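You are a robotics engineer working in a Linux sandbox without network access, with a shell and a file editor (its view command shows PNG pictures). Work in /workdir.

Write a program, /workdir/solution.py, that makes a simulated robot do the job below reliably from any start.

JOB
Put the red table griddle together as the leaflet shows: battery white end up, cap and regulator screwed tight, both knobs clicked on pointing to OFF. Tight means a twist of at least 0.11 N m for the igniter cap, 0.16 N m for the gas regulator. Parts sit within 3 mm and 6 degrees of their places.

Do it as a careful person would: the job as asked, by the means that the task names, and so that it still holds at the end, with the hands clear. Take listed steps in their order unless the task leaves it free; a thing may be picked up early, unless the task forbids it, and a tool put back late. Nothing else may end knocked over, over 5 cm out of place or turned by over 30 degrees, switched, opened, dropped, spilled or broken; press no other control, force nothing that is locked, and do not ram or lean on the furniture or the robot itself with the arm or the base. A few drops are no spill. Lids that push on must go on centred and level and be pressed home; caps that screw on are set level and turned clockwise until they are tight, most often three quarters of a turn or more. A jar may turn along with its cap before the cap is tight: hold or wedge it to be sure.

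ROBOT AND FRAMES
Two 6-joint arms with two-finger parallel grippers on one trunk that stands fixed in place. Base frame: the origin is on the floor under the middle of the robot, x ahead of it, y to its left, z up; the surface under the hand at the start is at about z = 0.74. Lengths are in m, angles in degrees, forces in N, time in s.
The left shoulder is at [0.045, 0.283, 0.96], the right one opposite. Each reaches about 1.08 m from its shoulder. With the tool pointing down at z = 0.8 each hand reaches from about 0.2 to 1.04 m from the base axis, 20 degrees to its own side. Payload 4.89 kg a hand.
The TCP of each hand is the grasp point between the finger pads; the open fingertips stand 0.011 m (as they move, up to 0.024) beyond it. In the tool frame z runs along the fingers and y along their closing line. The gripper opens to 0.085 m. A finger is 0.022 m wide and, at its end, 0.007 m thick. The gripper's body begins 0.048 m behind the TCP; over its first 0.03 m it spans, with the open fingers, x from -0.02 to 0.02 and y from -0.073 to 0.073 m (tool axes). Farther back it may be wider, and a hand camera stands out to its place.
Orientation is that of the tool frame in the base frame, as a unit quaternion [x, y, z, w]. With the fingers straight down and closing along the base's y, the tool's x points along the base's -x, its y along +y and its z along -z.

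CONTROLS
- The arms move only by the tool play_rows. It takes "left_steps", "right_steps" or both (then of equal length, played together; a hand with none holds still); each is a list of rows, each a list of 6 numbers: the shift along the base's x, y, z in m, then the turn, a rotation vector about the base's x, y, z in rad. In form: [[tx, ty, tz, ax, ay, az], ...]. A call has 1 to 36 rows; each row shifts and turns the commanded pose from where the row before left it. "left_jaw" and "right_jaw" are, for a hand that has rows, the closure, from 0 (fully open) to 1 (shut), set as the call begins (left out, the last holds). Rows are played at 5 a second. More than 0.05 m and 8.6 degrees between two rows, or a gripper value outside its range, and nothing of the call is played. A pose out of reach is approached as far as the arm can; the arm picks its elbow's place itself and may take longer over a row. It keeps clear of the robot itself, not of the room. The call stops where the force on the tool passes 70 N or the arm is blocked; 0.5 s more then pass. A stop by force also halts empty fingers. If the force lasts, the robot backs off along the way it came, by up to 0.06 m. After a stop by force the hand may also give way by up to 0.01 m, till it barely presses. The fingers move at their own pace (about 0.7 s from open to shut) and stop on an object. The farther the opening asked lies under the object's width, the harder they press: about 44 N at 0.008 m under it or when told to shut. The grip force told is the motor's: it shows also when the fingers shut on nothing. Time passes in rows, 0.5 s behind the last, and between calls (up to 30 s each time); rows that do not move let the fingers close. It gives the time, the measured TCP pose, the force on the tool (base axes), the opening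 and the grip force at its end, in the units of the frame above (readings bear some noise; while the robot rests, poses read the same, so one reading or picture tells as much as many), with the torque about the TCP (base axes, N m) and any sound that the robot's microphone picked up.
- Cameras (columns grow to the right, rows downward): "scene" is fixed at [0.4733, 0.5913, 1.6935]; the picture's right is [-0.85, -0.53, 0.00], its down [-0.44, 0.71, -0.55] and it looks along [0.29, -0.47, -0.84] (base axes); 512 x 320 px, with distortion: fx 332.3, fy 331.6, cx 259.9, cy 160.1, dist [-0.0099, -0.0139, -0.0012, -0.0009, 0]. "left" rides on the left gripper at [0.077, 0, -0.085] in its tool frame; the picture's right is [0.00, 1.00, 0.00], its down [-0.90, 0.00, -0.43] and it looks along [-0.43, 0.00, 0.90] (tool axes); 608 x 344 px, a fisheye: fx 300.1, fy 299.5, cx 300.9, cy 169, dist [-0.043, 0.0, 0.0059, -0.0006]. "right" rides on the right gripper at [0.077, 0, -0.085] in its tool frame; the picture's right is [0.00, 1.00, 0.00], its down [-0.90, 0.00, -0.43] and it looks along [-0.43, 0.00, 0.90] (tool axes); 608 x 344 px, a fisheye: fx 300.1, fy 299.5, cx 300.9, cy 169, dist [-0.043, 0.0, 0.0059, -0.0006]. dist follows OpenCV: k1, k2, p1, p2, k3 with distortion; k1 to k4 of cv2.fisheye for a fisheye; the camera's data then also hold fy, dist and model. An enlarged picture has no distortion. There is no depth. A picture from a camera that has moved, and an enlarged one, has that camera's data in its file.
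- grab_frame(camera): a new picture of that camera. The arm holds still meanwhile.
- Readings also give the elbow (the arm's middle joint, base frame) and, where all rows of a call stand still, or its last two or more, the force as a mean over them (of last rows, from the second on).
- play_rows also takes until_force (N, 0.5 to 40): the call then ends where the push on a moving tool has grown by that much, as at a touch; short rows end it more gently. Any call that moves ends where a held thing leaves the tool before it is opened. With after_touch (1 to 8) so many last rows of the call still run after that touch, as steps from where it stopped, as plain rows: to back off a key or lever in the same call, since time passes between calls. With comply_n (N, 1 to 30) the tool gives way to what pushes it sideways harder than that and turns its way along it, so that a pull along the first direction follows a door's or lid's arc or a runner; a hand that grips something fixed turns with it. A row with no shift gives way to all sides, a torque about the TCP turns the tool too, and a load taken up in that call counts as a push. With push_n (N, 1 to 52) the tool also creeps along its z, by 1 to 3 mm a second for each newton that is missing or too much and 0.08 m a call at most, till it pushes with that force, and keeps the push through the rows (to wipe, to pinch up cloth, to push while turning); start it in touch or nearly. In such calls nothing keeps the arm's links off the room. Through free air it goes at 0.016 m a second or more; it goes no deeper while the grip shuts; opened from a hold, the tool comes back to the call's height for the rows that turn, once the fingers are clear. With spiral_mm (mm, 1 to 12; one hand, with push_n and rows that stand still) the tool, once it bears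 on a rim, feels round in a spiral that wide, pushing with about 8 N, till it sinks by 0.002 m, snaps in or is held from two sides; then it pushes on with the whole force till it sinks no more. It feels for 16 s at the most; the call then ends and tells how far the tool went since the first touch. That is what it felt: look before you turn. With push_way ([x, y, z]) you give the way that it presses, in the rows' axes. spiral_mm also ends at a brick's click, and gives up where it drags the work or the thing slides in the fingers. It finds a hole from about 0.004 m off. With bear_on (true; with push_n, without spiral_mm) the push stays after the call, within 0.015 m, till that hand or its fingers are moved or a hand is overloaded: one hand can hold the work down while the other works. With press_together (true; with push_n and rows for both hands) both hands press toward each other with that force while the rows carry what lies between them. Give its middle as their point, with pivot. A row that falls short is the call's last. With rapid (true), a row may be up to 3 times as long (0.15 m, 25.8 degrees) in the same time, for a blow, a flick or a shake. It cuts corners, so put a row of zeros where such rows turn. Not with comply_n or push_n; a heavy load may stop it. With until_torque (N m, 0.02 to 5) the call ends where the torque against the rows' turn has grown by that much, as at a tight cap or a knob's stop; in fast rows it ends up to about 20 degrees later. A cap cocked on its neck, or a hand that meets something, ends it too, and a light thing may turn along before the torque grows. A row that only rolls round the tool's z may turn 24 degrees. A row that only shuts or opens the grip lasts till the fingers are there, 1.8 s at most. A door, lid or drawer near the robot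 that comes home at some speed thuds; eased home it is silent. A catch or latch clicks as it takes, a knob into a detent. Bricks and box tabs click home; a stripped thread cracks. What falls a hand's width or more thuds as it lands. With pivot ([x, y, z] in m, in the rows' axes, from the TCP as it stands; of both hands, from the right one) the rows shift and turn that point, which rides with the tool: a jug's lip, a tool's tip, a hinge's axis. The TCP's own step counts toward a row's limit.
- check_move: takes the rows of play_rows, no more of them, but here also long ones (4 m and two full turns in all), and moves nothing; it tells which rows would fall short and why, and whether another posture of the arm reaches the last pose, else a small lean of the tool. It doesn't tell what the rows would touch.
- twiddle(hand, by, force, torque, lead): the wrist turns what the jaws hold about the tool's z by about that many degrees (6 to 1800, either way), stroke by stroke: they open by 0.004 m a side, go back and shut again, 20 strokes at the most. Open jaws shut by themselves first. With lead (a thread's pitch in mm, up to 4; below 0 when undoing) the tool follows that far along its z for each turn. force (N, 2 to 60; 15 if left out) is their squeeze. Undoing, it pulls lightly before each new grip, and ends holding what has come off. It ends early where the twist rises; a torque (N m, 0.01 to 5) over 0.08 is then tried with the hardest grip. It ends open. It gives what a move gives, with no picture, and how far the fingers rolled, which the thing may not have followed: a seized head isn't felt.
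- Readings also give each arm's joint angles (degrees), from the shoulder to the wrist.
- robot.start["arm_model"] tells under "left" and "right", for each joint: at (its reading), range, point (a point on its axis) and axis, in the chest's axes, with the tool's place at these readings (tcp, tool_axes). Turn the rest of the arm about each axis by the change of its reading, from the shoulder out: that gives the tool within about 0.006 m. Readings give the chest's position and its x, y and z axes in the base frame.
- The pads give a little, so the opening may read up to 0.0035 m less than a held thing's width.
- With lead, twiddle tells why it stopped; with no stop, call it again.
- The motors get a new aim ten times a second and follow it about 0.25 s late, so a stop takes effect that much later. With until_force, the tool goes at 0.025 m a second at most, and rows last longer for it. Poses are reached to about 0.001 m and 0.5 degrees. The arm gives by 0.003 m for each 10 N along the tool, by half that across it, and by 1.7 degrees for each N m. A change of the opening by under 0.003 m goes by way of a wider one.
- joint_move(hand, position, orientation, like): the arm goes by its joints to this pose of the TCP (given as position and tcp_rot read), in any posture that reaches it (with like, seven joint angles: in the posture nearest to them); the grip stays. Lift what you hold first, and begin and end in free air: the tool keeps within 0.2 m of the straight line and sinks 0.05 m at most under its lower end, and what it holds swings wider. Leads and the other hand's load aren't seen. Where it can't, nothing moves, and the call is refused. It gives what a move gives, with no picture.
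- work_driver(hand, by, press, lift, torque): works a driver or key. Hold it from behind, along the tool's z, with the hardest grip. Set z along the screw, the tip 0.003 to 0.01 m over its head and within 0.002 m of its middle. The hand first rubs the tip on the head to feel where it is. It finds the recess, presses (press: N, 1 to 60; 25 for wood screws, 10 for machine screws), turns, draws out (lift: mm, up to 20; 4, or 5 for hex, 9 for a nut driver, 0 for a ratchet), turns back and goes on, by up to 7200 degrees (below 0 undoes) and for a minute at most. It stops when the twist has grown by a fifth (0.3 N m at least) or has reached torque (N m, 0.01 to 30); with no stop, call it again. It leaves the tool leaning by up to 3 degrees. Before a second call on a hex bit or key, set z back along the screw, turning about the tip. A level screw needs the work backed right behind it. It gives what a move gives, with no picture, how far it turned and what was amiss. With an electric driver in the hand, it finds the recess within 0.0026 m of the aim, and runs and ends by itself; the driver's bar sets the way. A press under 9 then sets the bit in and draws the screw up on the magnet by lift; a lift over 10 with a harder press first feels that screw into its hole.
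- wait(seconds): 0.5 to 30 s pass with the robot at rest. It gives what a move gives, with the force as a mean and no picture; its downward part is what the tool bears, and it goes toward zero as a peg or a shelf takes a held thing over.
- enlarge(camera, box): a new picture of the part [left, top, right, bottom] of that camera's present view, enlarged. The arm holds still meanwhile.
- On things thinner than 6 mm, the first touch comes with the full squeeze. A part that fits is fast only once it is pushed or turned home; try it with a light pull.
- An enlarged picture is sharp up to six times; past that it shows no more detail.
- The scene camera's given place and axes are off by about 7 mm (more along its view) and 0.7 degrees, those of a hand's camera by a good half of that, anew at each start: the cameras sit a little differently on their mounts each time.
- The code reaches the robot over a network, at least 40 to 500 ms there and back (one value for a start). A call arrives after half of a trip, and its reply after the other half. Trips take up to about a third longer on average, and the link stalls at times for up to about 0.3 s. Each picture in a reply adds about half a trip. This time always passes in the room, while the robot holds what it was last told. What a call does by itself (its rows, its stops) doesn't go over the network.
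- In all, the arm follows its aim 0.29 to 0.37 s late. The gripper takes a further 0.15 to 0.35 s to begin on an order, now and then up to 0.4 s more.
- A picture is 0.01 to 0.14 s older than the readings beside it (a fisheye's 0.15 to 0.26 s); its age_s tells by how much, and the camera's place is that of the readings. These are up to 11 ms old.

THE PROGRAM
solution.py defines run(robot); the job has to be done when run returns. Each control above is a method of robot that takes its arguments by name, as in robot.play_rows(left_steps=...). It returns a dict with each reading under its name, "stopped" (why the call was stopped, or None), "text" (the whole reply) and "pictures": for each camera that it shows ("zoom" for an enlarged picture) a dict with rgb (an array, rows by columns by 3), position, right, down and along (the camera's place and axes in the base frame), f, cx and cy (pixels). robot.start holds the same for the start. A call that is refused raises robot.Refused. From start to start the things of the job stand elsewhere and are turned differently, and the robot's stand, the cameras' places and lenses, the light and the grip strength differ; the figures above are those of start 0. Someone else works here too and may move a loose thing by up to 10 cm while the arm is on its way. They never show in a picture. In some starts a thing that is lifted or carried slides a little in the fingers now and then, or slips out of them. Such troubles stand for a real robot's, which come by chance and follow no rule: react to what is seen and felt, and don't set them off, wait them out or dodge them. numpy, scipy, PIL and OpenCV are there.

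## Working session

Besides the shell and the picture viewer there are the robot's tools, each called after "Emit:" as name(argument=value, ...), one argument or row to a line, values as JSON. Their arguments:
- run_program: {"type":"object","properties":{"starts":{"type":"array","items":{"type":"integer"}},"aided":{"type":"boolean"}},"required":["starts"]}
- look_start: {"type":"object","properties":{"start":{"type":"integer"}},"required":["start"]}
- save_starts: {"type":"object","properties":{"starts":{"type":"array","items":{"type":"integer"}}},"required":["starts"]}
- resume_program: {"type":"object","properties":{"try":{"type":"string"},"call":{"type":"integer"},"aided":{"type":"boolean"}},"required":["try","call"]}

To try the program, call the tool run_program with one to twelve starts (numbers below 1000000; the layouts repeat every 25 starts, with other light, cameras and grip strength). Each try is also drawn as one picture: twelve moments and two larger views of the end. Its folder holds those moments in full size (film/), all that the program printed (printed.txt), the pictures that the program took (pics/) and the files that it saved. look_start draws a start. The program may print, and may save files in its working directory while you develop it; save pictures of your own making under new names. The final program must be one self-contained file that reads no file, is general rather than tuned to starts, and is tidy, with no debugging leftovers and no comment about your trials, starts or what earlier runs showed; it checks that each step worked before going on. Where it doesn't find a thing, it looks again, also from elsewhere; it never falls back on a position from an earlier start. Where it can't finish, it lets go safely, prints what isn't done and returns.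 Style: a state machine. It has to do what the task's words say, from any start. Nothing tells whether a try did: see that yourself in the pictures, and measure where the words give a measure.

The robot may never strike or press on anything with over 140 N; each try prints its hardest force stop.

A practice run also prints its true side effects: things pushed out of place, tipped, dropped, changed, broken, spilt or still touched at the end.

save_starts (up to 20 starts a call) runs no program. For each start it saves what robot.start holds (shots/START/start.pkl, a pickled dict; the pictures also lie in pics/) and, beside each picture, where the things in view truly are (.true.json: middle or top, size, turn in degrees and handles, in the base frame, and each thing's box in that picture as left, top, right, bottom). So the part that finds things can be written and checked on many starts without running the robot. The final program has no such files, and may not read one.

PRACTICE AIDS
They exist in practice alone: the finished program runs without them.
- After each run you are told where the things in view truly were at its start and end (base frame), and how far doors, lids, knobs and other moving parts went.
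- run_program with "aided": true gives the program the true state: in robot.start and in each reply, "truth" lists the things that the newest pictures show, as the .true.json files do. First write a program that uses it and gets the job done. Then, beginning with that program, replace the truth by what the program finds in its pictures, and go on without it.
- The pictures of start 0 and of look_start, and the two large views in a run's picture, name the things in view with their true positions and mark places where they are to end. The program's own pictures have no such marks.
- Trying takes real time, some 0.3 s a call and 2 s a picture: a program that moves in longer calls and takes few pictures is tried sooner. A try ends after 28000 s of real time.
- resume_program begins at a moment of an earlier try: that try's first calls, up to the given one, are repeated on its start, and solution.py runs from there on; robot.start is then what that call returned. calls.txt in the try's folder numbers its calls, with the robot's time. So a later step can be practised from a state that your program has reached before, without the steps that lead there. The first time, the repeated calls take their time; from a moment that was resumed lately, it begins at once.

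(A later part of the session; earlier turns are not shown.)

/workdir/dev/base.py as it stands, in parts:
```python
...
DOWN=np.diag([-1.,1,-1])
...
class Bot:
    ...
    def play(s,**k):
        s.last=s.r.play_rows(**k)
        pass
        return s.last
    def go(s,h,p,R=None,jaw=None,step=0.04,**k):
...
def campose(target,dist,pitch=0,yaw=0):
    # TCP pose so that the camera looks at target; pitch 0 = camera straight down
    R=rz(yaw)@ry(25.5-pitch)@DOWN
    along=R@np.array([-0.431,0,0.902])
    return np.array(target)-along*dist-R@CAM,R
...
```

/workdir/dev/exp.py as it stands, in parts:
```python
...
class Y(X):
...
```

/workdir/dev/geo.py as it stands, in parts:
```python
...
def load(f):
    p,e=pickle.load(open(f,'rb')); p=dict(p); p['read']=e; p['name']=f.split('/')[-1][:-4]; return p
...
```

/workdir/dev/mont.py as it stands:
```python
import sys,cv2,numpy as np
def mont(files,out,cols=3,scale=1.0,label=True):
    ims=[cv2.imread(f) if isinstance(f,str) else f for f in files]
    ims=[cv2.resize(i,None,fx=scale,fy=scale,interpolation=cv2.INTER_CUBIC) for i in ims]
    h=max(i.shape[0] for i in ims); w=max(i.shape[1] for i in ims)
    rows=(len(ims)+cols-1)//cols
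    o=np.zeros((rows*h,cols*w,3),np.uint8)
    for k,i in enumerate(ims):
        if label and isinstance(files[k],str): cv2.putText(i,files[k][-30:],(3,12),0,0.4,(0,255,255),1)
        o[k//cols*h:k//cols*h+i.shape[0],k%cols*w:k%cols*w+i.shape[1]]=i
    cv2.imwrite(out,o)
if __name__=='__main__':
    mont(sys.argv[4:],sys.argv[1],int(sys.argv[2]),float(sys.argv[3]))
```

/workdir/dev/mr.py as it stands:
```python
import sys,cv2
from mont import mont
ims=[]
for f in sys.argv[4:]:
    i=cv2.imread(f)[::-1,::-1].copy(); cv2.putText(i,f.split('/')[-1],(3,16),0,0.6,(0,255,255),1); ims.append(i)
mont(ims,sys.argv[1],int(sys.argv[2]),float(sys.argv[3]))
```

View /workdir/start0/pics/000_scene.png

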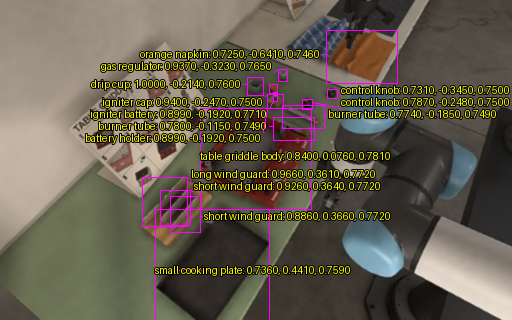

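```bash
cd /workdir && ls shots/0 shots/0/pics runs/005_start0 runs/009_start0 runs/010_start0 runs/011_start0 && cat solution.py && cat shots/0/pics/000_scene.true.json | head -c 3500
```

```text
runs/005_start0:
batt_1.pkl
batt_1.png
batt_2.pkl
batt_2.png
batt_3.pkl
batt_3.png
bodyL_0.pkl
bodyL_0.png
bodyL_1.pkl
bodyL_1.png
bodyL_2.pkl
bodyL_2.png
bodyL_3.pkl
bodyL_3.png
bodyL_5.pkl
bodyL_5.png
bodyL_6.pkl
bodyL_6.png
bodyL_7.pkl
bodyL_7.png
bodyL_8.pkl
bodyL_8.png
bodyL_9.pkl
bodyL_9.png
bodyR_0.pkl
bodyR_0.png
bodyR_1.pkl
bodyR_1.png
bodyR_2.pkl
bodyR_2.png
bodyR_3.pkl
bodyR_3.png
bodyR_5.pkl
bodyR_5.png
bodyR_6.pkl
bodyR_6.png
bodyR_8.pkl
bodyR_8.png
burner_0.pkl
burner_0.png
burner_1.pkl
burner_1.png
burner_2.pkl
burner_2.png
burner_3.pkl
burner_3.png
calls.txt
cap_1.pkl
cap_1.png
cup_2.pkl
cup_2.png
cup_3.pkl
cup_3.png
film
film.png
guard_1.pkl
guard_1.png
guard_2.pkl
guard_2.png
guard_3.pkl
guard_3.png
knob_0.pkl
knob_0.png
knob_1.pkl
knob_1.png
pics
plate_0.pkl
plate_0.png
plate_1.pkl
plate_1.png
plate_2.pkl
plate_2.png
plate_3.pkl
plate_3.png
printed.txt
reg_1.pkl
reg_1.png
reg_2.pkl
reg_2.png
reg_3.pkl
reg_3.png
solution.py

runs/009_start0:
batt_grip.pkl
batt_grip.png
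batt_hover.pkl
batt_hover.png
batt_in.pkl
batt_in.png
batt_rel.pkl
batt_rel.png
burner_done.pkl
burner_done.png
burner_grip.pkl
burner_grip.png
burner_hover.pkl
burner_hover.png
calls.txt
cap_grip.pkl
cap_grip.png
cap_hover.pkl
cap_hover.png
cap_on.pkl
cap_on.png
cap_tw0.pkl
cap_tw0.png
cap_tw1.pkl
cap_tw1.png
cap_tw2.pkl
cap_tw2.png
film
film.png
pics
printed.txt
solution.py

runs/010_start0:
calls.txt
cap_sp.pkl
cap_sp.png
cap_t.pkl
cap_t.png
film
film.png
pics
printed.txt
solution.py

runs/011_start0:
calls.txt
cap_end.pkl
cap_end.png
film
film.png
knob_end.pkl
knob_end.png
knob_grip.pkl
knob_grip.png
knob_hover.pkl
knob_hover.png
knob_sp.pkl
knob_sp.png
pics
printed.txt
reg_end.pkl
reg_end.png
reg_grip.pkl
reg_grip.png
reg_hover.pkl
reg_hover.png
reg_sp.pkl
reg_sp.png
solution.py

shots/0:
pics
start.pkl

shots/0/pics:
000_left.json
000_left.png
000_left.true.json
000_right.json
000_right.png
000_right.true.json
000_scene.json
000_scene.png
000_scene.true.json
import numpy as np, cv2, pickle
from scipy.spatial.transform import Rotation as Rot
DOWN=np.diag([-1.,1,-1])
def rz(d): return Rot.from_euler('z',d,degrees=True).as_matrix()
def ry(d): return Rot.from_euler('y',d,degrees=True).as_matrix()
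def rx(d): return Rot.from_euler('x',d,degrees=True).as_matrix()
class Bot:
    def __init__(s,robot):
        s.r=robot; s.last=robot.start; s.n=0
    def pose(s,h):
        return np.array(s.last[h+'_position'],float), Rot.from_quat(s.last[h+'_tcp_rot']).as_matrix()
    def play(s,**k):
        s.last=s.r.play_rows(**k)
        pass
        return s.last
    def go(s,h,p,R=None,jaw=None,step=0.04,**k):
        p0,R0=s.pose(h)
        if R is None: R=R0
        d=np.array(p)-p0; rv=Rot.from_matrix(R@R0.T).as_rotvec()
        n=int(max(1,np.ceil(np.linalg.norm(d)/step),np.ceil(np.degrees(np.linalg.norm(rv))/8)))
        row=list(map(float,np.r_[d,rv]/n))
        while n>0:
            m=min(n,36); n-=m
            a={h+'_steps':[row]*m}
            if jaw is not None: a[h+'_jaw']=jaw
            s.play(**a,**k)
        return s.last
    def save(s,name,pic,extra=None):
        pickle.dump((pic,extra),open(name+'.pkl','wb'))
        cv2.imwrite(name+'.png',pic['rgb'][...,::-1])
    def grab(s,cam,name):
        r=s.r.grab_frame(camera=cam); s.save(name,r['pictures'][cam],{k:v for k,v in r.items() if k!='pictures'}); return r
    def zoom(s,cam,box,name):
        r=s.r.enlarge(camera=cam,box=[int(b) for b in box]); s.save(name,r['pictures']['zoom'],{k:v for k,v in r.items() if k!='pictures'}); return r
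def project(pic,P):
    P=np.atleast_2d(np.array(P,float))-pic['position']
    c=np.stack([P@pic['right'],P@pic['down'],P@pic['along']],1)
    if pic.get('model')=='fisheye':
        r=np.hypot(c[:,0],c[:,1])+1e-12; th=np.arctan2(r,c[:,2]); k=pic['dist']
        td=th*(1+k[0]*th**2+k[1]*th**4+k[2]*th**6+k[3]*th**8)
        x,y=c[:,0]/r*td,c[:,1]/r*td
    else:
        x,y=c[:,0]/c[:,2],c[:,1]/c[:,2]
        if pic.get('model')=='radial':
            k1,k2,p1,p2,k3=pic['dist']; r2=x*x+y*y; g=1+k1*r2+k2*r2**2+k3*r2**3
            x,y=x*g+2*p1*x*y+p2*(r2+2*x*x),y*g+p1*(r2+2*y*y)+2*p2*x*y
    return np.stack([pic['cx']+pic['f']*x,pic['cy']+pic.get('fy',pic['f'])*y],1)
def ray(pic,uv):
    uv=np.atleast_2d(np.array(uv,float))
    x=(uv[:,0]-pic['cx'])/pic['f']; y=(uv[:,1]-pic['cy'])/pic.get('fy',pic['f'])
    if pic.get('model')=='fisheye':
        td=np.hypot(x,y)+1e-12; th=td.copy(); k=pic['dist']
        for _ in range(10): th=td/(1+k[0]*th**2+k[1]*th**4+k[2]*th**6+k[3]*th**8)
        c=np.stack([x/td*np.sin(th),y/td*np.sin(th),np.cos(th)],1)
    else: c=np.stack([x,y,np.ones_like(x)],1)
    d=c@np.array([pic['right'],pic['down'],pic['along']])
    return d/np.linalg.norm(d,axis=1,keepdims=True)
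def onplane(pic,uv,z):
    d=ray(pic,uv); return pic['position']+d*((z-pic['position'][2])/d[:,2])[:,None]
CAM=np.array([0.077,0,-0.085])
def campose(target,dist,pitch=0,yaw=0):
    # TCP pose so that the camera looks at target; pitch 0 = camera straight down
    R=rz(yaw)@ry(25.5-pitch)@DOWN
    along=R@np.array([-0.431,0,0.902])
    return np.array(target)-along*dist-R@CAM,R
class Kin:
    def __init__(s,start,h):
        m=start['arm_model'][h]; keep=[0,1,3,4,5,6]
        C=np.array(start['chest axes']).T; o=np.array(start['chest position'])
        s.at=np.radians(m['at'])[keep]; s.rng=np.radians(m['range'])[keep]
        s.pt=(np.array(m['point'])@C.T+o)[keep]; a=(np.array(m['axis'])@C.T)[keep]; s.ax=a/np.linalg.norm(a,axis=1,keepdims=True)
        s.p=C@m['tcp']+o; s.R=Rot.from_matrix(C@np.array(m['tool_axes']).T).as_matrix()
    def fk(s,q):
        R=np.eye(3); t=np.zeros(3); A=[];P=[]
        for a,c,d in zip(s.ax,s.pt,q-s.at):
            A.append(R@a); P.append(R@c+t)
            Ri=Rot.from_rotvec(a*d).as_matrix(); t=t+R@(c-Ri@c); R=R@Ri
        return R@s.p+t,R@s.R,np.array(A),np.array(P)
    def ik(s,p,R,q=None):
        q=(s.at if q is None else q).copy()
        for i in range(80):
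            p1,R1,A,P=s.fk(q)
            e=np.r_[p-p1,0.3*Rot.from_matrix(R@R1.T).as_rotvec()]
            if np.linalg.norm(e)<1e-4: return q
            J=np.vstack([np.cross(A,p1-P).T,0.3*A.T])
            dq=np.linalg.solve(J.T@J+1e-4*np.eye(6),J.T@e)
            q=np.clip(q+dq*min(1,0.3/np.abs(dq).max()),s.rng[:,0],s.rng[:,1])
        return None
import time
def short(r,h):
    t=[l for l in r['text'].split('\n') if not l.startswith(('left_','right_','chest','clock','left joints','right joints'))]
    return f"t={r['clock']} p={np.round(np.array(r[h+'_position'])*1000,1)} F={r[h+'_wrist_force']} M={r[h+'_moment']} w={r[h+'_gripper_width']} g={r[h+'_gripper_force']} el={r[h+'_joint angles'][3]} {str(t or '')[:230]}"
class X(Bot):
    def fine(s,h,p,R,n=3,tag='',**k):
        for i in range(n):
            s.go(h,p,R,**k); p1,R1=s.pose(h); e=(p1-p)*1000; a=np.degrees(Rot.from_matrix(R1@R.T).as_rotvec())
            print('  fine',tag,i,np.round(e,2),np.round(a,2))
            if np.linalg.norm(e)<0.3 and np.linalg.norm(a)<0.2: break
    def jaw(s,h,w,rows=1):
        s.play(**{h+'_steps':[[0]*6]*rows,h+'_jaw':float(np.clip(1-w/0.085,0,1))}); print('jaw',w,short(s.last,h))
    def by(s,h,d,n=1,tag='',rot=(0,0,0),**k):
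        s.play(**{h+'_steps':[[float(x)/n for x in list(d)+list(rot)]]*n},**k); print(tag,short(s.last,h))
    def call(s,name,h,**k):
        s.last=getattr(s.r,name)(**k); print(name,k,short(s.last,h)); return s.last
def frame(x,y,z,th):
    return lambda a,b,c:(np.array([x,y,z])+rz(th)@np.array([a,b,c],float))/1000
def tcp_for(tip,R,ext=0.0245):
    return tip-R[:,2]*ext
class Y(X):
    def __init__(s,robot):
        super().__init__(robot); s.cmd={h:s.pose(h) for h in ('left','right')}
    def go(s,h,p,R=None,jaw=None,step=0.04,tag=None,**k):
        p0,R0=s.cmd[h]
        if R is None: R=R0
        d=np.array(p)-p0; rv=Rot.from_matrix(R@R0.T).as_rotvec()
        n=int(max(1,np.ceil(np.linalg.norm(d)/step),np.ceil(np.degrees(np.linalg.norm(rv))/8)))
        row=list(map(float,np.r_[d,rv]/n))
        while n>0:
            m=min(n,36); n-=m
            a={h+'_steps':[row]*m}
            if jaw is not None: a[h+'_jaw']=jaw
            s.play(**a,**k)
        s.cmd[h]=(np.array(p),R) if not s.last['stopped'] else s.pose(h)
        if tag: print(tag,'err',np.round((s.pose(h)[0]-p)*1000,1),short(s.last,h))
    def fine(s,h,p,R,n=4,tag=''):
        s.go(h,p,R); out=[]
        for i in range(n):
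            e=s.pose(h)[0]-p; out.append(np.round(e*1000,1))
            if np.linalg.norm(e[:2])<0.0005: break
            if i<n-1: s.go(h,s.cmd[h][0]-0.6*e*[1,1,0],R)
        print('  fine',tag,*out)
    def rel(s,h,d,**k): s.go(h,s.cmd[h][0]+np.array(d)/1000,**k)
    def sync(s,h): s.cmd[h]=s.pose(h)
    def inhand(s,h,name): s.zoom(h,[200,120,400,320],name)
def run(robot):
    b=Y(robot); h='right'
    B=frame(852.6,78.6,739.3,3.15); up=np.array([0,0,0.001])
    b.jaw(h,0.04); b.sync(h); p=b.pose(h)[0]; b.go(h,p,rz(-20)@DOWN); b.go(h,[*B(-133,110,0)[:2],p[2]],rz(60)@DOWN)
    for tq in (0.15,0.15,0.25,0.4):
        b.call('twiddle',h,hand=h,by=360,force=15,torque=tq,lead=2.0); print(b.last['truth'] and [t for t in b.last['truth'] if 'cap' in t['name']] if 'truth' in b.last else '')
    b.inhand(h,'cap_end'); b.sync(h); b.rel(h,(0,0,80)); b.go(h,b.cmd[h][0],rz(20)@DOWN)
    def pick(tip,R,w,name,ext=0.0245):
        p=tcp_for(tip,R,ext); b.go(h,p+60*up,R,jaw=1-w/85); b.go(h,p+4*up,R); b.go(h,p,step=0.002,tag='at '+name); b.jaw(h,0); b.inhand(h,name+'_grip'); b.rel(h,(0,0,100),tag='lifted')
    R=DOWN; T=frame(938.4,-321.8,739.5,0)
    b.go(h,T(0,0,150),R); pick(T(0,0,20),R,55,'reg',0.0235)
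    R=rz(70)@DOWN; p=tcp_for(B(-133,-110,61+20),R,0.0235)
    b.go(h,p+50*up,R); b.go(h,p+3*up,R,tag='hover'); b.inhand(h,'reg_hover')
    b.rel(h,(0,0,-18),step=0.003,until_force=4,tag='reg on'); print('target',p)
    b.by(h,(0,0,0),4,'spiral',push_n=8,spiral_mm=3); b.inhand(h,'reg_sp')
    for tq in (0.2,0.2,0.2):
        b.call('twiddle',h,hand=h,by=360,force=15,torque=tq,lead=1.5)
    b.inhand(h,'reg_end'); b.sync(h); b.rel(h,(0,0,80)); b.go(h,b.cmd[h][0],DOWN)
    R=rz(3.9)@DOWN; T=frame(788.1,-247.2,739.5,3.9)
    b.go(h,T(0,0,150),R); pick(T(0,0,5),R,55,'knob',0.0235)
    R=rz(3.15)@DOWN; p=tcp_for(B(-133,42.5,60+5),R,0.0235)
    b.go(h,p+70*up,R); b.go(h,p+3*up,R,tag='hover'); b.inhand(h,'knob_hover')
    b.rel(h,(0,0,-18),step=0.003,until_force=4,tag='knob on'); print('target',p)
    b.by(h,(0,0,0),4,'spiral',push_n=8,spiral_mm=3); b.inhand(h,'knob_sp')
    for f in (12,18,25,32):
        b.by(h,(0,0,0),6,'push',push_n=f)
    b.inhand(h,'knob_end')
{"time_s": 0.0, "things": [{"name": "table griddle body", "centre": [0.84, 0.076, 0.781], "size": [0.302, 0.316, 0.082], "yaw": -87.0, "tilt": 0, "foot_top_z": [0.74, 0.822], "box": [200, 108, 311, 209]}, {"name": "burner tube", "centre": [0.78, -0.115, 0.749], "size": [0.024, 0.166, 0.018], "yaw": -90.0, "tilt": 0, "foot_top_z": [0.74, 0.758], "box": [273, 117, 314, 140]}, {"name": "burner tube", "centre": [0.774, -0.185, 0.749], "size": [0.024, 0.166, 0.018], "yaw": -92.0, "tilt": 0, "foot_top_z": [0.74, 0.758], "box": [282, 105, 324, 128]}, {"name": "igniter battery", "centre": [0.899, -0.192, 0.771], "size": [0.014, 0.014, 0.05], "yaw": -94.0, "tilt": 0, "foot_top_z": [0.746, 0.796], "box": [273, 92, 277, 101]}, {"name": "short wind guard", "centre": [0.886, 0.366, 0.772], "size": [0.12, 0.003, 0.052], "yaw": -93.0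, "tilt": 0, "foot_top_z": [0.746, 0.798], "box": [170, 196, 200, 232]}, {"name": "short wind guard", "centre": [0.926, 0.364, 0.772], "size": [0.12, 0.003, 0.052], "yaw": -93.0, "tilt": 0, "foot_top_z": [0.746, 0.798], "box": [160, 190, 190, 225]}, {"name": "long wind guard", "centre": [0.966, 0.361, 0.772], "size": [0.18, 0.003, 0.052], "yaw": -93.0, "tilt": 0, "foot_top_z": [0.746, 0.798], "box": [142, 177, 187, 226]}, {"name": "drip cup", "centre": [1.0, -0.214, 0.76], "size": [0.052, 0.046, 0.04], "yaw": -90.0, "tilt": 0, "foot_top_z": [0.74, 0.78], "box": [247, 77, 263, 95]}, {"name": "small cooking plate", "centre": [0.736, 0.441, 0.759], "size": [0.276, 0.202, 0.038], "yaw": -93.0, "tilt": 0, "foot_top_z": [0.74, 0.778], "box": [155, 209, 269, 326]}, {"name": "control knob", "centre": [0.787, -0.248, 0.75], "size": [0.036, 0.034, 0.02], "yaw": -86.0, "tilt": 0, "foot_top_z": [0.74, 0.76], "box": [302, 99, 312, 109]}, {"name": "control knob", "centre": [0.731, -0.345, 0.75], "size": [0.036, 0.034, 0.02], "yaw": -88.0, "tilt": 0, "foot_top_z": [0.74, 0.76], "box": [327, 89, 337, 98]}, {"name": "igniter cap", "centre": [0.94, -0.247, 0.75], "size": [0.028, 0.028, 0.021], "yaw": -98.0, "tilt": 0, "foot_top_z": [0.74, 0.761], "box": [269, 84, 277, 93]}, {"name": "gas regulator", "centre": [0.937, -0.323, 0.765], "size": [0.036, 0.036, 0.05], "yaw": -85.0, "tilt": 0, "foot_top_z": [0.74, 0.79], "box": [278, 69, 287, 81]}, {"name": "battery holder", "centre": [0.899, -0.192, 0.75], "size": [0.044, 0.044, 0.02], "yaw": -94.0, "tilt": 0, "foot_top_z": [0.74, 0.76], "box": [267, 94, 283, 108]}, {"name": "orange napkin", "centre": [0.725, -0.641, 0.746], "corners": [[0.612, -0.777, 0.741], [0.835, -0.783, 0.743], [0.821, -0.493, 0.741], [0.606, -0.498, 0.741]], "top_z": 0.77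, "box": [326, 30, 397, 83]}]}
```

```bash
cd /workdir/dev && R=../runs/005_start0 && python3 mr.py m.png 4 0.62 $R/bodyR_0.png $R/bodyR_2.png $R/bodyR_5.png $R/bodyR_8.png $R/burner_0.png $R/burner_2.png $R/knob_1.png $R/batt_2.png $R/cup_2.png $R/reg_2.png $R/guard_2.png $R/plate_1.png && R=../runs/009_start0 && S=../runs/011_start0 && python3 mr.py m2.png 4 0.62 $R/burner_grip.png $R/burner_hover.png $R/batt_grip.png $R/batt_hover.png $R/cap_grip.png $R/cap_hover.png $S/cap_end.png $S/reg_grip.png $S/reg_hover.png $S/reg_end.png $S/knob_grip.png $S/knob_hover.png; cat ../runs/011_start0/printed.txt
```

```text
jaw 0.04 t=98.7 p=[711.5 178.7 821.5] F=[0.1, -0.1, 0.2] M=[0.05, -0.01, 0.0] w=0.0403 g=0.1 el=31.8 
twiddle {'hand': 'right', 'by': 360, 'force': 15, 'torque': 0.15, 'lead': 2.0} t=126.7 p=[713.1 180.1 818.2] F=[-1.0, 0.4, -1.0] M=[0.02, 0.01, -0.01] w=0.0411 g=0.0 el=32.0 ['fingers rolled: 360.0', 'strokes: 3']
[{'name': 'igniter cap', 'centre': [0.714, 0.18, 0.801], 'size': [0.028, 0.028, 0.021], 'yaw': 112.0, 'tilt': 0, 'foot_top_z': [0.79, 0.811]}]
twiddle {'hand': 'right', 'by': 360, 'force': 15, 'torque': 0.15, 'lead': 2.0} t=156.6 p=[713.5 179.9 817.1] F=[0.8, 0.4, 0.2] M=[-0.05, -0.03, 0.01] w=0.0411 g=0.1 el=33.2 ['fingers rolled: 360.0', 'strokes: 3']
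[{'name': 'igniter cap', 'centre': [0.714, 0.18, 0.799], 'size': [0.028, 0.028, 0.021], 'yaw': 112.0, 'tilt': 0, 'foot_top_z': [0.789, 0.81]}]
twiddle {'hand': 'right', 'by': 360, 'force': 15, 'torque': 0.25, 'lead': 2.0} t=192.6 p=[714.1 180.9 816.8] F=[0.2, -0.9, -0.6] M=[-0.03, 0.02, 0.02] w=0.0411 g=0.0 el=32.8 ['fingers rolled: 181.0', 'strokes: 4', 'stopped: the twist at the wrist rose to the torque asked for']
[{'name': 'igniter cap', 'centre': [0.714, 0.18, 0.798], 'size': [0.028, 0.028, 0.021], 'yaw': -83.0, 'tilt': 0, 'foot_top_z': [0.788, 0.809]}]
twiddle {'hand': 'right', 'by': 360, 'force': 15, 'torque': 0.4, 'lead': 2.0} t=205.7 p=[714.1 180.9 816.6] F=[-0.3, -0.1, 0.6] M=[0.01, -0.01, 0.0] w=0.0411 g=0.0 el=32.7 ['fingers rolled: 0.0', 'strokes: 2', 'stopped: the twist at the wrist rose to the torque asked for']
[{'name': 'igniter cap', 'centre': [0.714, 0.18, 0.798], 'size': [0.028, 0.028, 0.021], 'yaw': -88.0, 'tilt': 0, 'foot_top_z': [0.788, 0.809]}]
at reg err [-0.6  1.   0.3] t=218.7 p=[ 937.8 -320.8  783.3] F=[-0.4, -0.7, -0.7] M=[0.0, 0.01, 0.01] w=0.0552 g=0.0 el=36.9 
jaw 0 t=221.1 p=[ 937.9 -321.   783.4] F=[-0.5, -0.2, 3.6] M=[0.03, 0.02, -0.01] w=0.0354 g=43.3 el=36.9 
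lifted err [ 1.1 -2.   1.1] t=223.4 p=[ 939.5 -323.8  884.1] F=[0.2, 0.4, -1.7] M=[0.0, 0.0, -0.01] w=0.0354 g=43.2 el=28.9 
hover err [-0.8  0.   1. ] t=228.0 p=[725.  -38.5 847.8] F=[0.9, 0.0, -1.4] M=[0.0, 0.03, -0.01] w=0.0354 g=42.9 el=70.7 
reg on err [-0.7  1.  15.3] t=230.4 p=[725.1 -37.5 844.1] F=[-0.1, -0.8, 0.3] M=[-0.04, 0.02, -0.02] w=0.0354 g=43.3 el=70.6 ["stopped in row 4 (right hand): the force on the tool changed by as much as was asked; the commanded pose now lies on the row's line, as far along as the tool got"]
target [ 0.72584547 -0.03854217  0.8438    ]
spiral t=236.1 p=[724.9 -38.6 839.6] F=[1.8, 0.5, 0.2] M=[-0.03, -0.01, 0.01] w=0.0354 g=43.1 el=71.0 ['the right tool went since the first touch: [-0.0002, -0.0008, -0.0041]', 'stopped in row 4 (right hand): it sank and bears again, or is held from two sides; the commanded pose is now the measured one']
twiddle {'hand': 'right', 'by': 360, 'force': 15, 'torque': 0.2, 'lead': 1.5} t=258.1 p=[724.5 -39.1 838.1] F=[-0.6, -0.4, 0.5] M=[0.0, 0.02, 0.0] w=0.0538 g=0.1 el=71.1 ['fingers rolled: 360.0', 'strokes: 3']
twiddle {'hand': 'right', 'by': 360, 'force': 15, 'torque': 0.2, 'lead': 1.5} t=289.8 p=[724.5 -39.3 837.2] F=[-0.6, 0.0, 1.0] M=[0.0, 0.03, 0.03] w=0.0538 g=0.0 el=71.1 ['fingers rolled: 360.0', 'strokes: 3']
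twiddle {'hand': 'right', 'by': 360, 'force': 15, 'torque': 0.2, 'lead': 1.5} t=321.2 p=[724.7 -39.2 836.8] F=[-0.7, 1.2, 0.0] M=[0.0, 0.01, 0.0] w=0.0538 g=0.1 el=71.1 ['fingers rolled: 360.0', 'strokes: 3']
at knob err [ 0.2 -0.  -0.3] t=334.7 p=[ 788.3 -247.2  767.7] F=[0.4, 0.6, 0.6] M=[0.01, 0.01, 0.01] w=0.0556 g=0.2 el=77.6 
jaw 0 t=337.2 p=[ 788.3 -247.3  767.7] F=[-0.5, -0.4, 0.0] M=[0.02, 0.01, 0.01] w=0.0355 g=44.1 el=77.6 
lifted err [-0.7 -1.9  1. ] t=339.6 p=[ 787.4 -249.1  869. ] F=[-0.7, -0.2, -0.4] M=[-0.01, -0.01, 0.04] w=0.033 g=1.5 el=74.2 
hover err [0.6 0.7 0.4] t=343.8 p=[718.1 114.4 831.2] F=[-0.5, -0.4, -0.2] M=[-0.05, -0.02, -0.01] w=0.0003 g=35.4 el=48.0 
knob on err [ 0.7  0.1 11.5] t=346.6 p=[718.2 113.8 824.3] F=[-0.3, -0.1, 1.4] M=[-0.03, -0.02, -0.01] w=0.0003 g=35.1 el=48.6 ["stopped in row 5 (right hand): the force on the tool changed by as much as was asked; the commanded pose now lies on the row's line, as far along as the tool got"]
target [0.71746557 0.11372741 0.8278    ]
spiral t=364.3 p=[717.2 117.2 824.1] F=[-3.3, -2.6, 6.7] M=[-0.07, 0.06, -0.01] w=0.0003 g=35.6 el=47.9 ['the right tool went since the first touch: [-0.0008, 0.0033, 0.0]']
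push t=367.3 p=[717.2 117.2 824.1] F=[-4.4, -3.4, 12.4] M=[-0.09, 0.13, -0.01] w=0.0003 g=35.5 el=47.9 
push t=369.5 p=[717.2 117.2 824. ] F=[-5.4, -4.2, 18.0] M=[-0.16, 0.12, -0.01] w=0.0003 g=35.4 el=47.9 
push t=371.8 p=[717.2 117.3 824. ] F=[-7.4, -5.3, 24.5] M=[-0.18, 0.18, -0.04] w=0.0003 g=35.6 el=47.9 
push t=374.1 p=[717.2 117.3 824. ] F=[-9.2, -6.6, 33.4] M=[-0.26, 0.24, 0.0] w=0.0003 g=34.7 el=47.9 
```

View /workdir/dev/m.png

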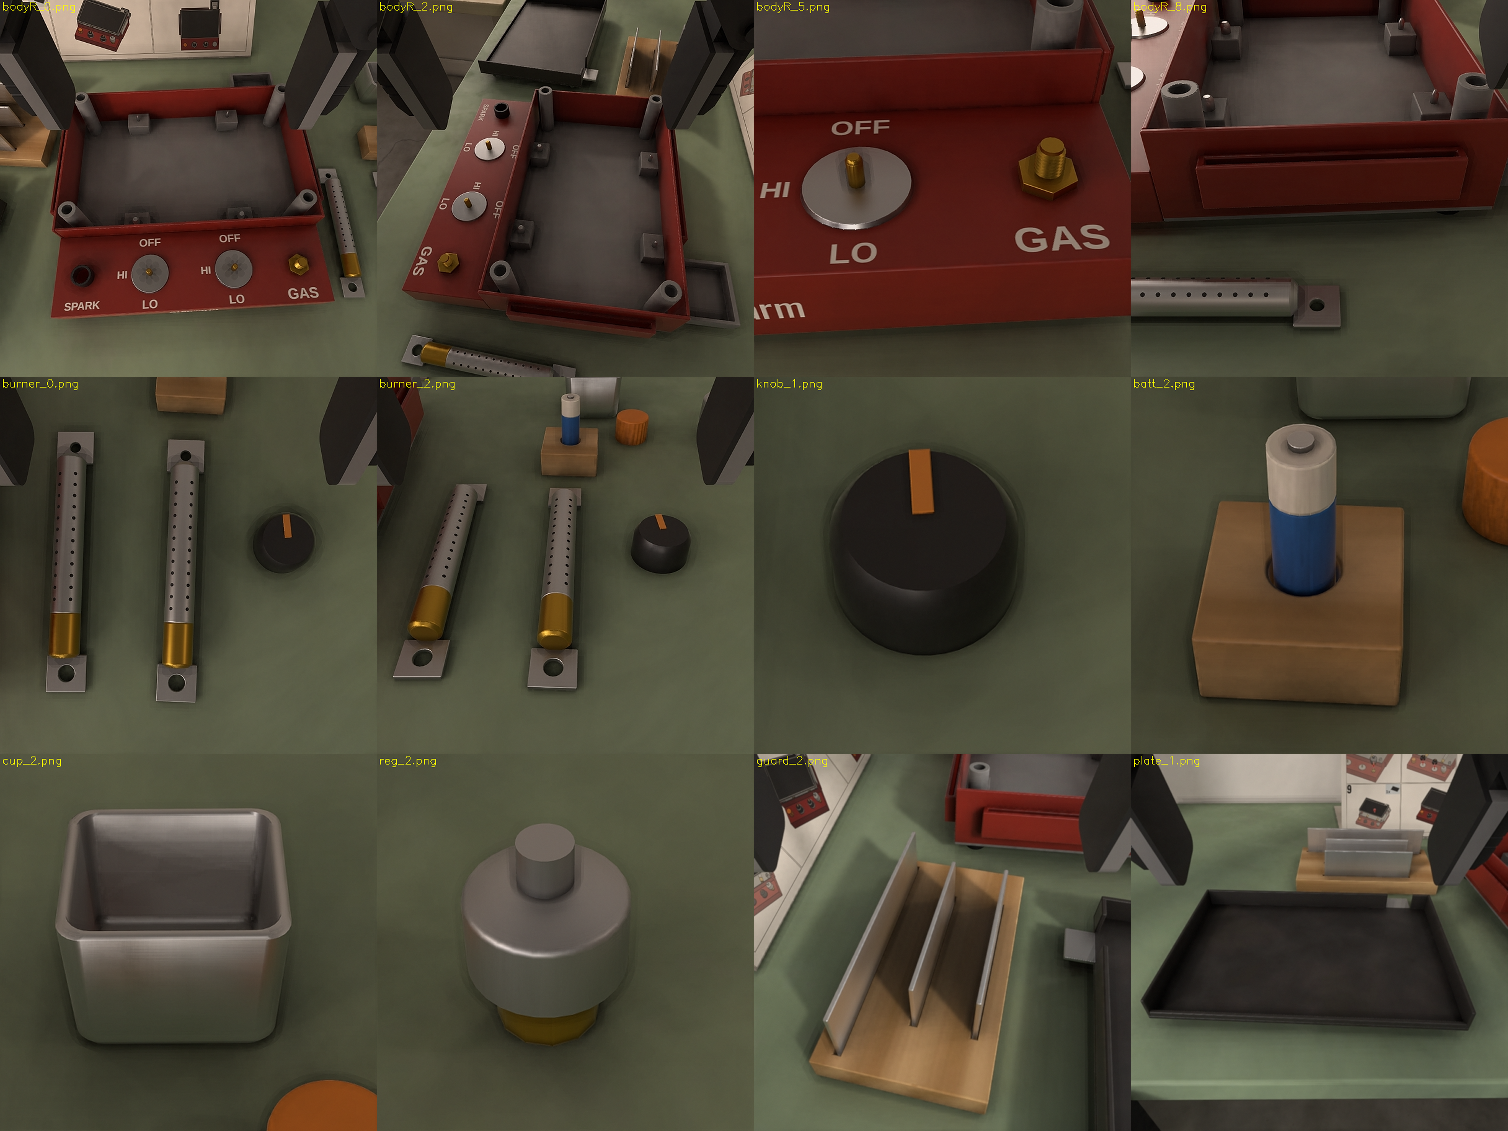

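View /workdir/dev/m2.png

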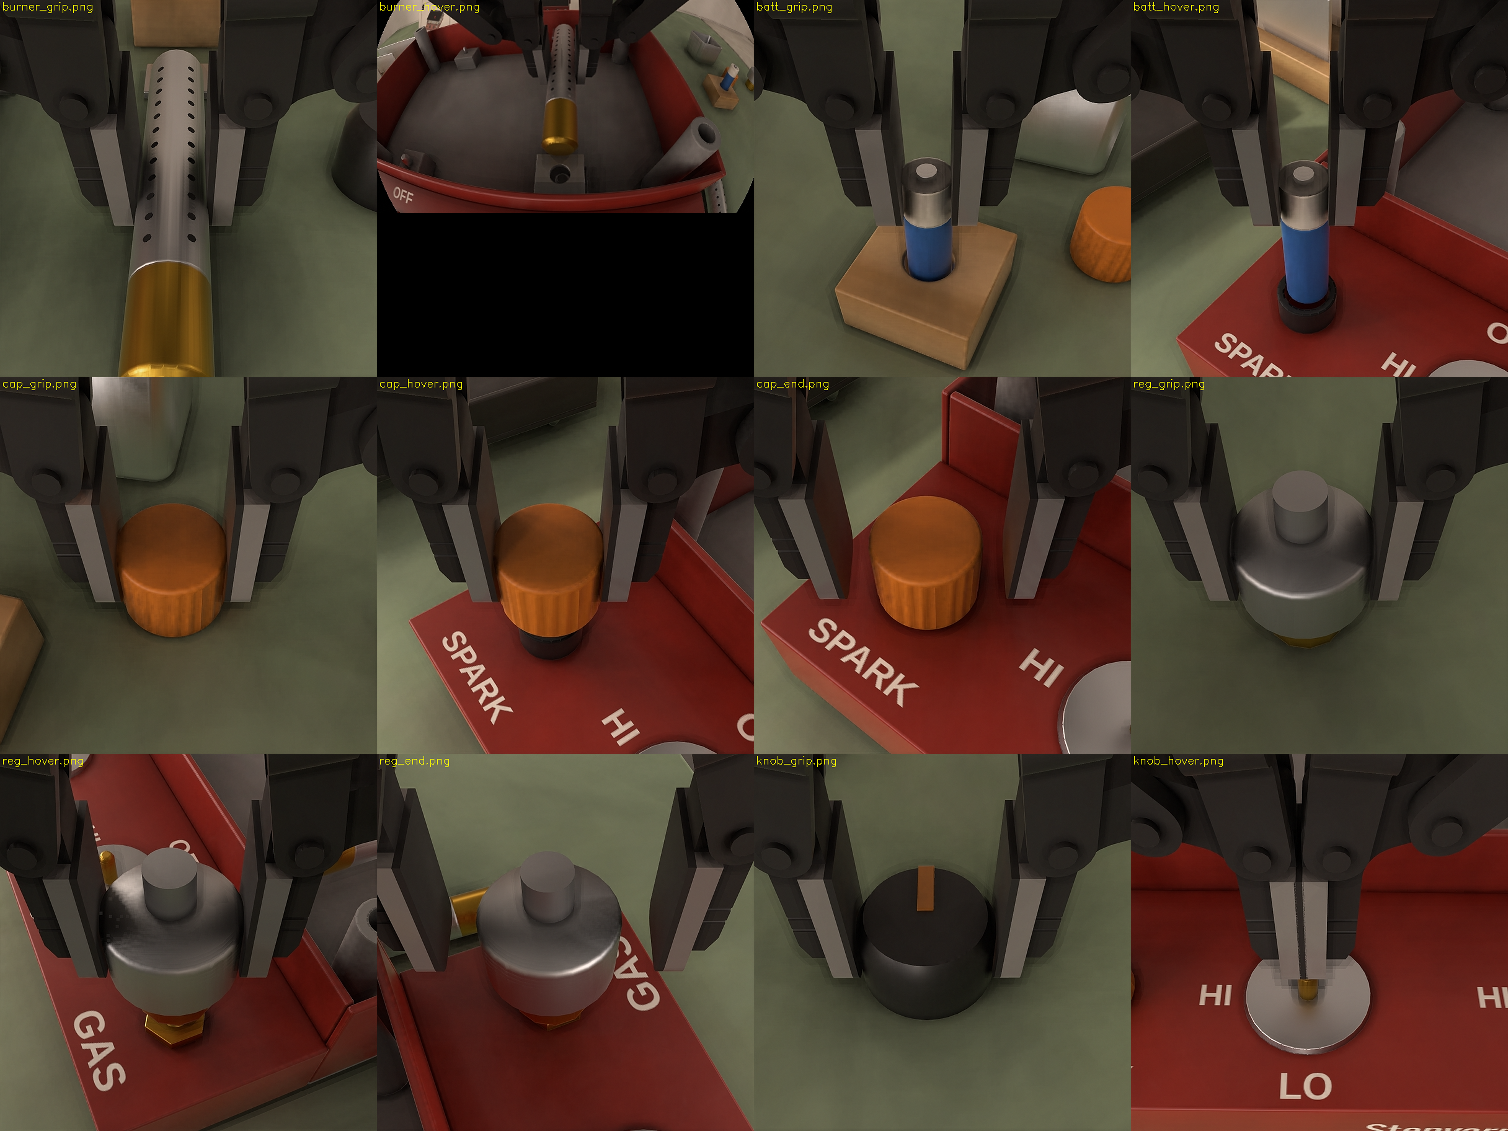

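View /workdir/dev/leaf.png

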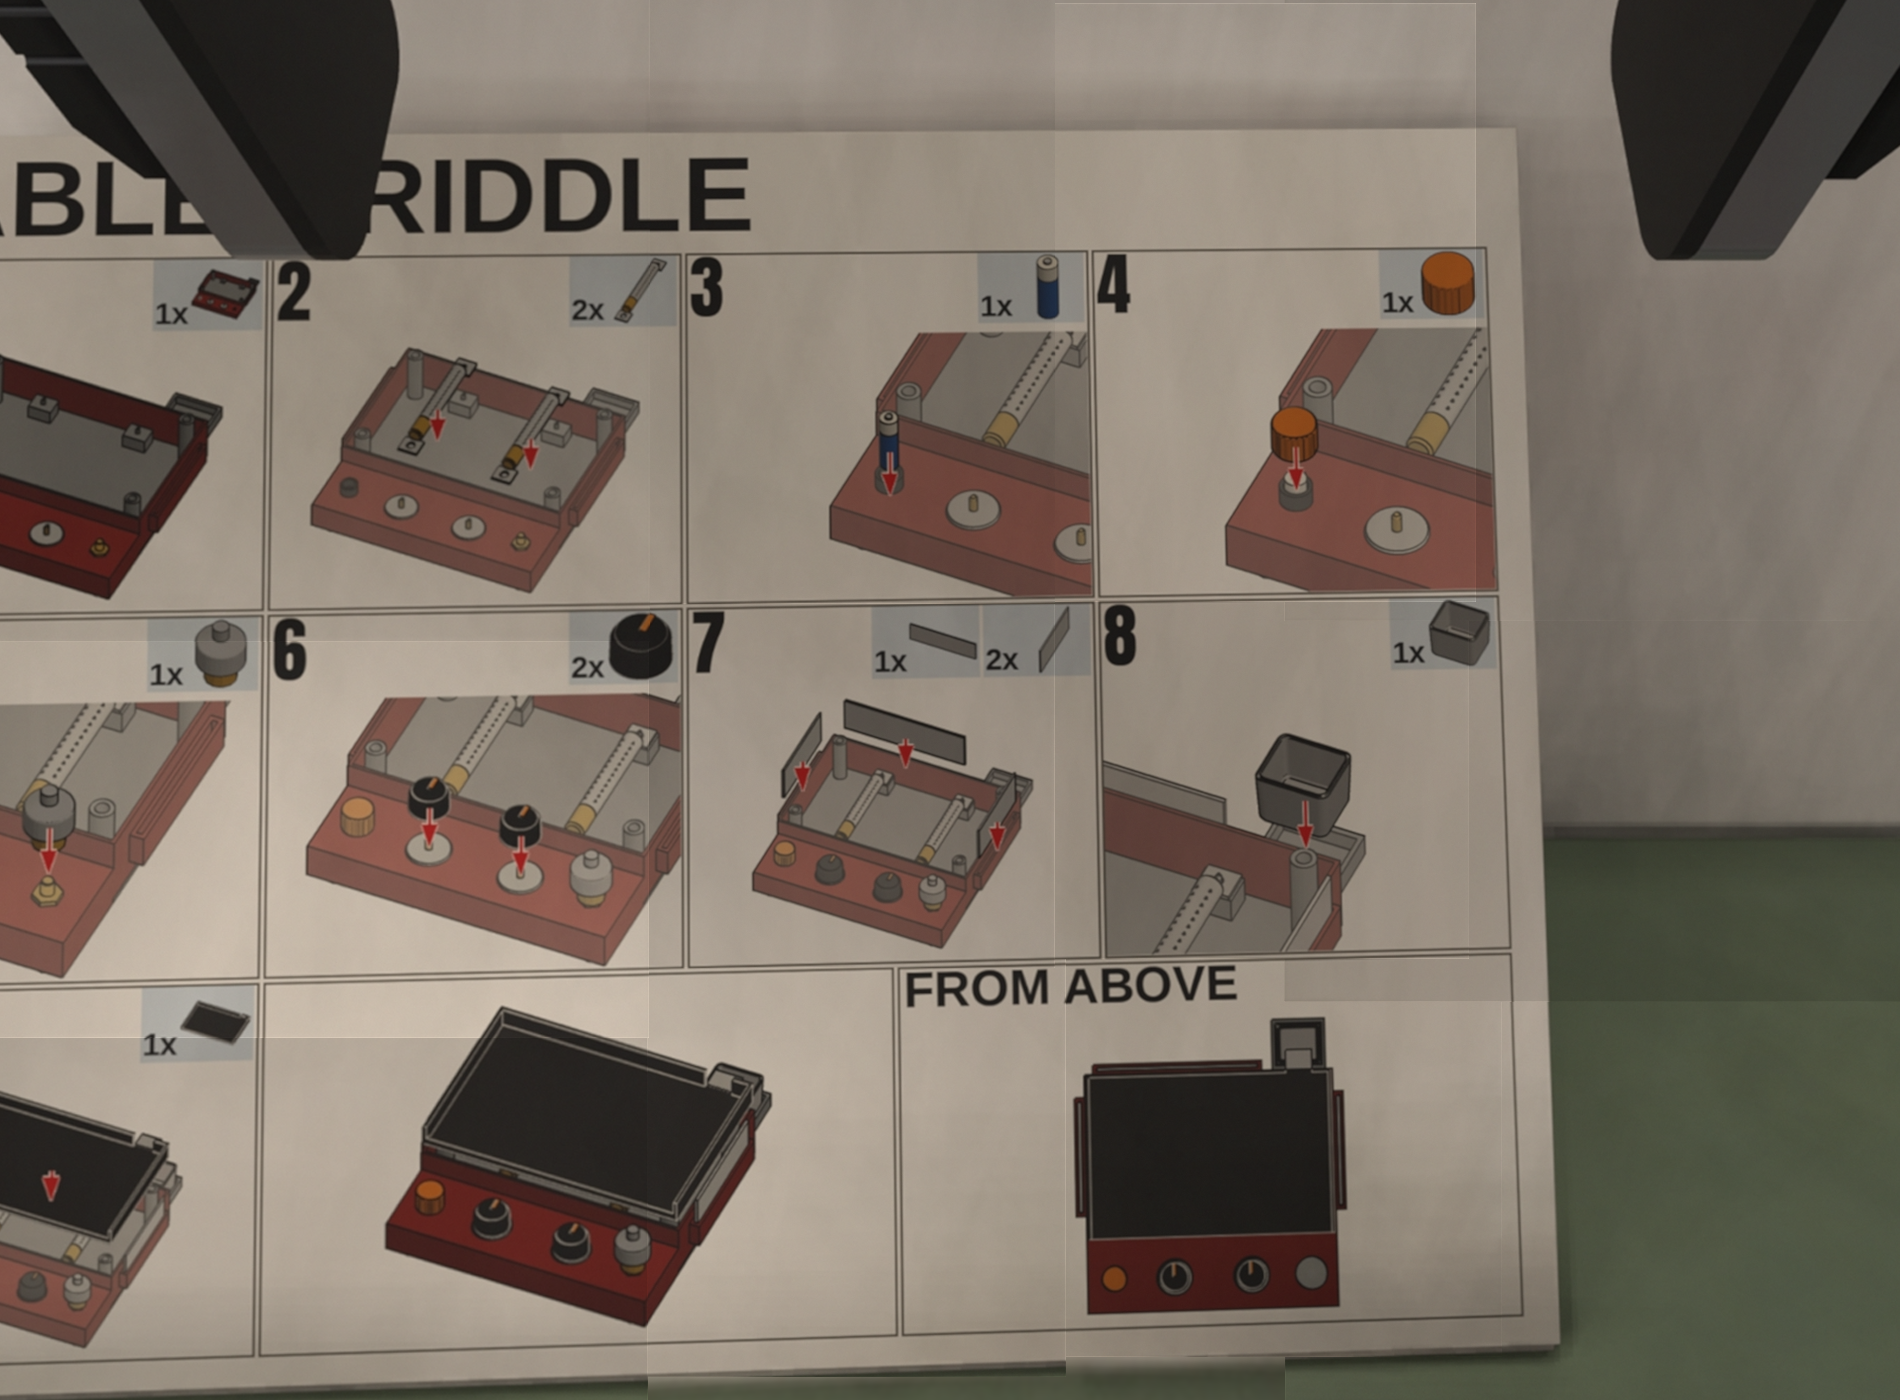

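```bash
cd /workdir
sed -n '/^def run/,$p' runs/005_start0/solution.py; python3 - <<'E'
import json,glob,pickle
for s in range(12):
    st=pickle.load(open(f'/workdir/shots/{s}/start.pkl','rb'))
    T={}
    for c in ('scene','left','right'):
        for t in json.load(open(f'/workdir/shots/{s}/pics/000_{c}.true.json'))['things']:
            T[(t['name'],tuple(t['centre']))]=t
    print(s,st['left_position'],st['right_position'],st['chest position'],len(T), sorted({k[0] for k in T if not any(w in k[0] for w in ('guard','knob','burner','igniter','gas','cup','plate','body'))}), {tuple(t['size']) for t in T.values() if 'body' in t['name']})
E
```

```text
def run(robot):
    b=Bot(robot)
    K={h:Kin(robot.start,h) for h in ['left','right']}
    def view(h,name,target,size,dist,pitch,yaw):
        p,R=campose(target,dist,pitch,yaw)
        q=K[h].ik(p,R)
        if q is None or q[2]<np.radians(12) or p[2]<0.855: print('skip',name,p,q); return
        p0,R0=b.pose(h)
        b.go(h,p,R)
        if np.linalg.norm(b.pose(h)[0]-p)>0.003: print('short',name)
        w=size/dist*300/2
        b.zoom(h,[301-w,169-w,301+w,169+w],name)
    h='right'
    T=dict(burner=([0.774,-0.185,0.749],0.2,0.25),knob=([0.787,-0.248,0.75],0.07,0.22),cap=([0.94,-0.247,0.75],0.07,0.22),reg=([0.937,-0.323,0.765],0.08,0.22),
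       batt=([0.899,-0.192,0.765],0.08,0.22),cup=([1.0,-0.214,0.76],0.09,0.24))
    for n,(t,s,d) in T.items():
        for k,(pitch,yaw) in enumerate([(8,0),(30,0),(45,0),(45,60)]):
            view(h,f'{n}_{k}',t,s,d,pitch,yaw)
    for k,(t,s,d,pitch,yaw) in enumerate([([0.82,0.076,0.78],0.36,0.36,25,0),([0.82,0.076,0.78],0.36,0.36,30,60),([0.82,0.076,0.78],0.36,0.36,35,100),([0.82,0.076,0.78],0.36,0.4,50,20),
        ([0.97,-0.02,0.77],0.12,0.25,40,70),([0.73,0.0,0.78],0.13,0.22,45,0),([0.73,0.0,0.78],0.13,0.22,45,80),([0.85,-0.07,0.78],0.17,0.22,10,70),([0.85,-0.07,0.78],0.17,0.25,50,90)]):
        view(h,f'bodyR_{k}',t,s,d,pitch,yaw)
    b.go(h,[0.65,-0.35,1.05],DOWN)
    h='left'
    for k,(t,s,d,pitch,yaw) in enumerate([([0.82,0.076,0.78],0.36,0.36,25,0),([0.82,0.076,0.78],0.36,0.36,30,-60),([0.82,0.076,0.78],0.36,0.36,35,-100),([0.82,0.076,0.78],0.36,0.4,50,-20),
        ([0.94,0.1,0.78],0.22,0.28,35,-90),([0.73,0.15,0.78],0.13,0.22,45,0),([0.73,0.15,0.78],0.13,0.22,45,-80),([0.73,0.18,0.78],0.07,0.22,5,0),([0.83,0.22,0.78],0.17,0.22,10,-30),([0.83,0.22,0.78],0.17,0.25,50,-90)]):
        view(h,f'bodyL_{k}',t,s,d,pitch,yaw)
    for k,(pitch,yaw) in enumerate([(15,0),(45,0),(40,-80),(40,80)]):
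        view(h,f'guard_{k}',[0.926,0.364,0.77],0.24,0.3,pitch,yaw)
    for k,(pitch,yaw) in enumerate([(10,0),(50,0),(45,-80),(45,80)]):
        view(h,f'plate_{k}',[0.736,0.441,0.76],0.34,0.36,pitch,yaw)
0 [0.5088, 0.2353, 1.052] [0.6967, -0.3463, 1.0136] [0.0001, 0.0001, 0.9599] 15 ['battery holder', 'orange napkin'] {(0.302, 0.316, 0.082)}
1 [0.5243, 0.1984, 1.1027] [0.6207, -0.2686, 1.0754] [-0.0001, 0.0001, 0.9601] 14 ['battery holder'] {(0.302, 0.316, 0.082)}
2 [0.6439, 0.2553, 1.0069] [0.6154, -0.3194, 1.0906] [-0.0001, 0.0, 0.96] 14 [] {(0.302, 0.316, 0.082)}
3 [0.6227, 0.1858, 1.0648] [0.6293, -0.2287, 1.0792] [-0.0001, 0.0001, 0.9601] 14 ['battery holder'] {(0.302, 0.316, 0.082)}
4 [0.6225, 0.2815, 1.0768] [0.6132, -0.3121, 1.0373] [-0.0, 0.0, 0.9602] 13 [] {(0.302, 0.316, 0.082)}
5 [0.6138, 0.2827, 1.0173] [0.6086, -0.225, 1.0408] [-0.0002, 0.0, 0.9601] 14 ['battery holder'] {(0.302, 0.316, 0.082)}
6 [0.6108, 0.2431, 1.0446] [0.6916, -0.3759, 1.0081] [-0.0, 0.0001, 0.9598] 16 ['battery holder', 'blue tea towel', 'orange napkin'] {(0.302, 0.316, 0.082)}
7 [0.6345, 0.2663, 1.0608] [0.5667, -0.262, 1.107] [-0.0001, 0.0001, 0.9602] 13 [] {(0.302, 0.316, 0.082)}
8 [0.5732, 0.2448, 1.0054] [0.5966, -0.2102, 1.0799] [-0.0, -0.0, 0.9599] 13 [] {(0.302, 0.316, 0.082)}
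9 [0.5351, 0.1672, 1.0863] [0.6902, -0.3745, 1.069] [0.0002, 0.0, 0.96] 14 ['orange napkin'] {(0.302, 0.316, 0.082)}
10 [0.5116, 0.2292, 1.089] [0.6924, -0.3784, 1.0076] [-0.0001, -0.0, 0.9601] 16 ['battery holder', 'blue tea towel', 'orange napkin'] {(0.302, 0.316, 0.082)}
11 [0.6747, 0.2652, 1.0512] [0.5203, -0.2083, 1.085] [-0.0, 0.0, 0.96] 14 [] {(0.302, 0.316, 0.082)}
```

```bash
cd /workdir && cat dev/base.py dev/exp.py > solution.py && cat >> solution.py <<'E'
def run(robot):
    b=Y(robot); data=[]; H=('left','right')
    def both(T,jaw=None):
        n=1; D={}
        for h in H:
            p,R=T.get(h,b.cmd[h]); p0,R0=b.cmd[h]; d=np.array(p)-p0; rv=Rot.from_matrix(R@R0.T).as_rotvec()
            n=int(max(n,np.ceil(np.linalg.norm(d)/0.045),np.ceil(np.degrees(np.linalg.norm(rv))/8))); D[h]=np.r_[d,rv]; b.cmd[h]=(np.array(p),R)
        a={h+'_steps':[list(map(float,D[h]/n))]*n for h in H}
        if jaw is not None: a.update({h+'_jaw':jaw for h in H})
        b.play(**a)
        if b.last['stopped']: print(b.last['stopped'])
    def shot(h,name,box=None):
        r=robot.grab_frame(camera=h) if box is None else robot.enlarge(camera=h,box=box)
        data.append(dict(name=name,hand=h,pic=r['pictures'][h if box is None else 'zoom'],read={k:v for k,v in b.last.items() if k not in('pictures','text')},truth=r.get('truth')))
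    for h in H: shot(h,'open',[131,2,471,342])
    both({'right':((0.70,-0.23,1.01),DOWN),'left':((0.66,0.43,1.01),DOWN)},jaw=0.4)
    for h in H: shot(h,'s1'); shot(h,'half',[186,110,416,340])
    both({'right':((0.84,-0.23,1.01),DOWN),'left':((0.84,0.40,1.01),DOWN)},jaw=0.0)
    for h in H: shot(h,'s2'); shot(h,'s2z',[131,2,471,342])
    c=[t for d in data for t in d['truth'] or [] if 'body' in t['name']][0]['centre']; t=[c[0]-0.02,c[1],0.78]
    for h,s in (('right',1),('left',-1)):
        for k,(d,pitch,yaw) in enumerate([(0.36,30,0),(0.36,35,60),(0.36,40,100),(0.36,55,20)]):
            p,R=campose(t,d,pitch,s*yaw); b.go(h,p,R); shot(h,f'b{k}',[131,2,471,342])
        b.go(h,[0.65,-s*0.35,1.05],DOWN)
    pickle.dump(data,open('data.pkl','wb')); print('clock',b.last['clock'])
E
```

```text
(no output)
```

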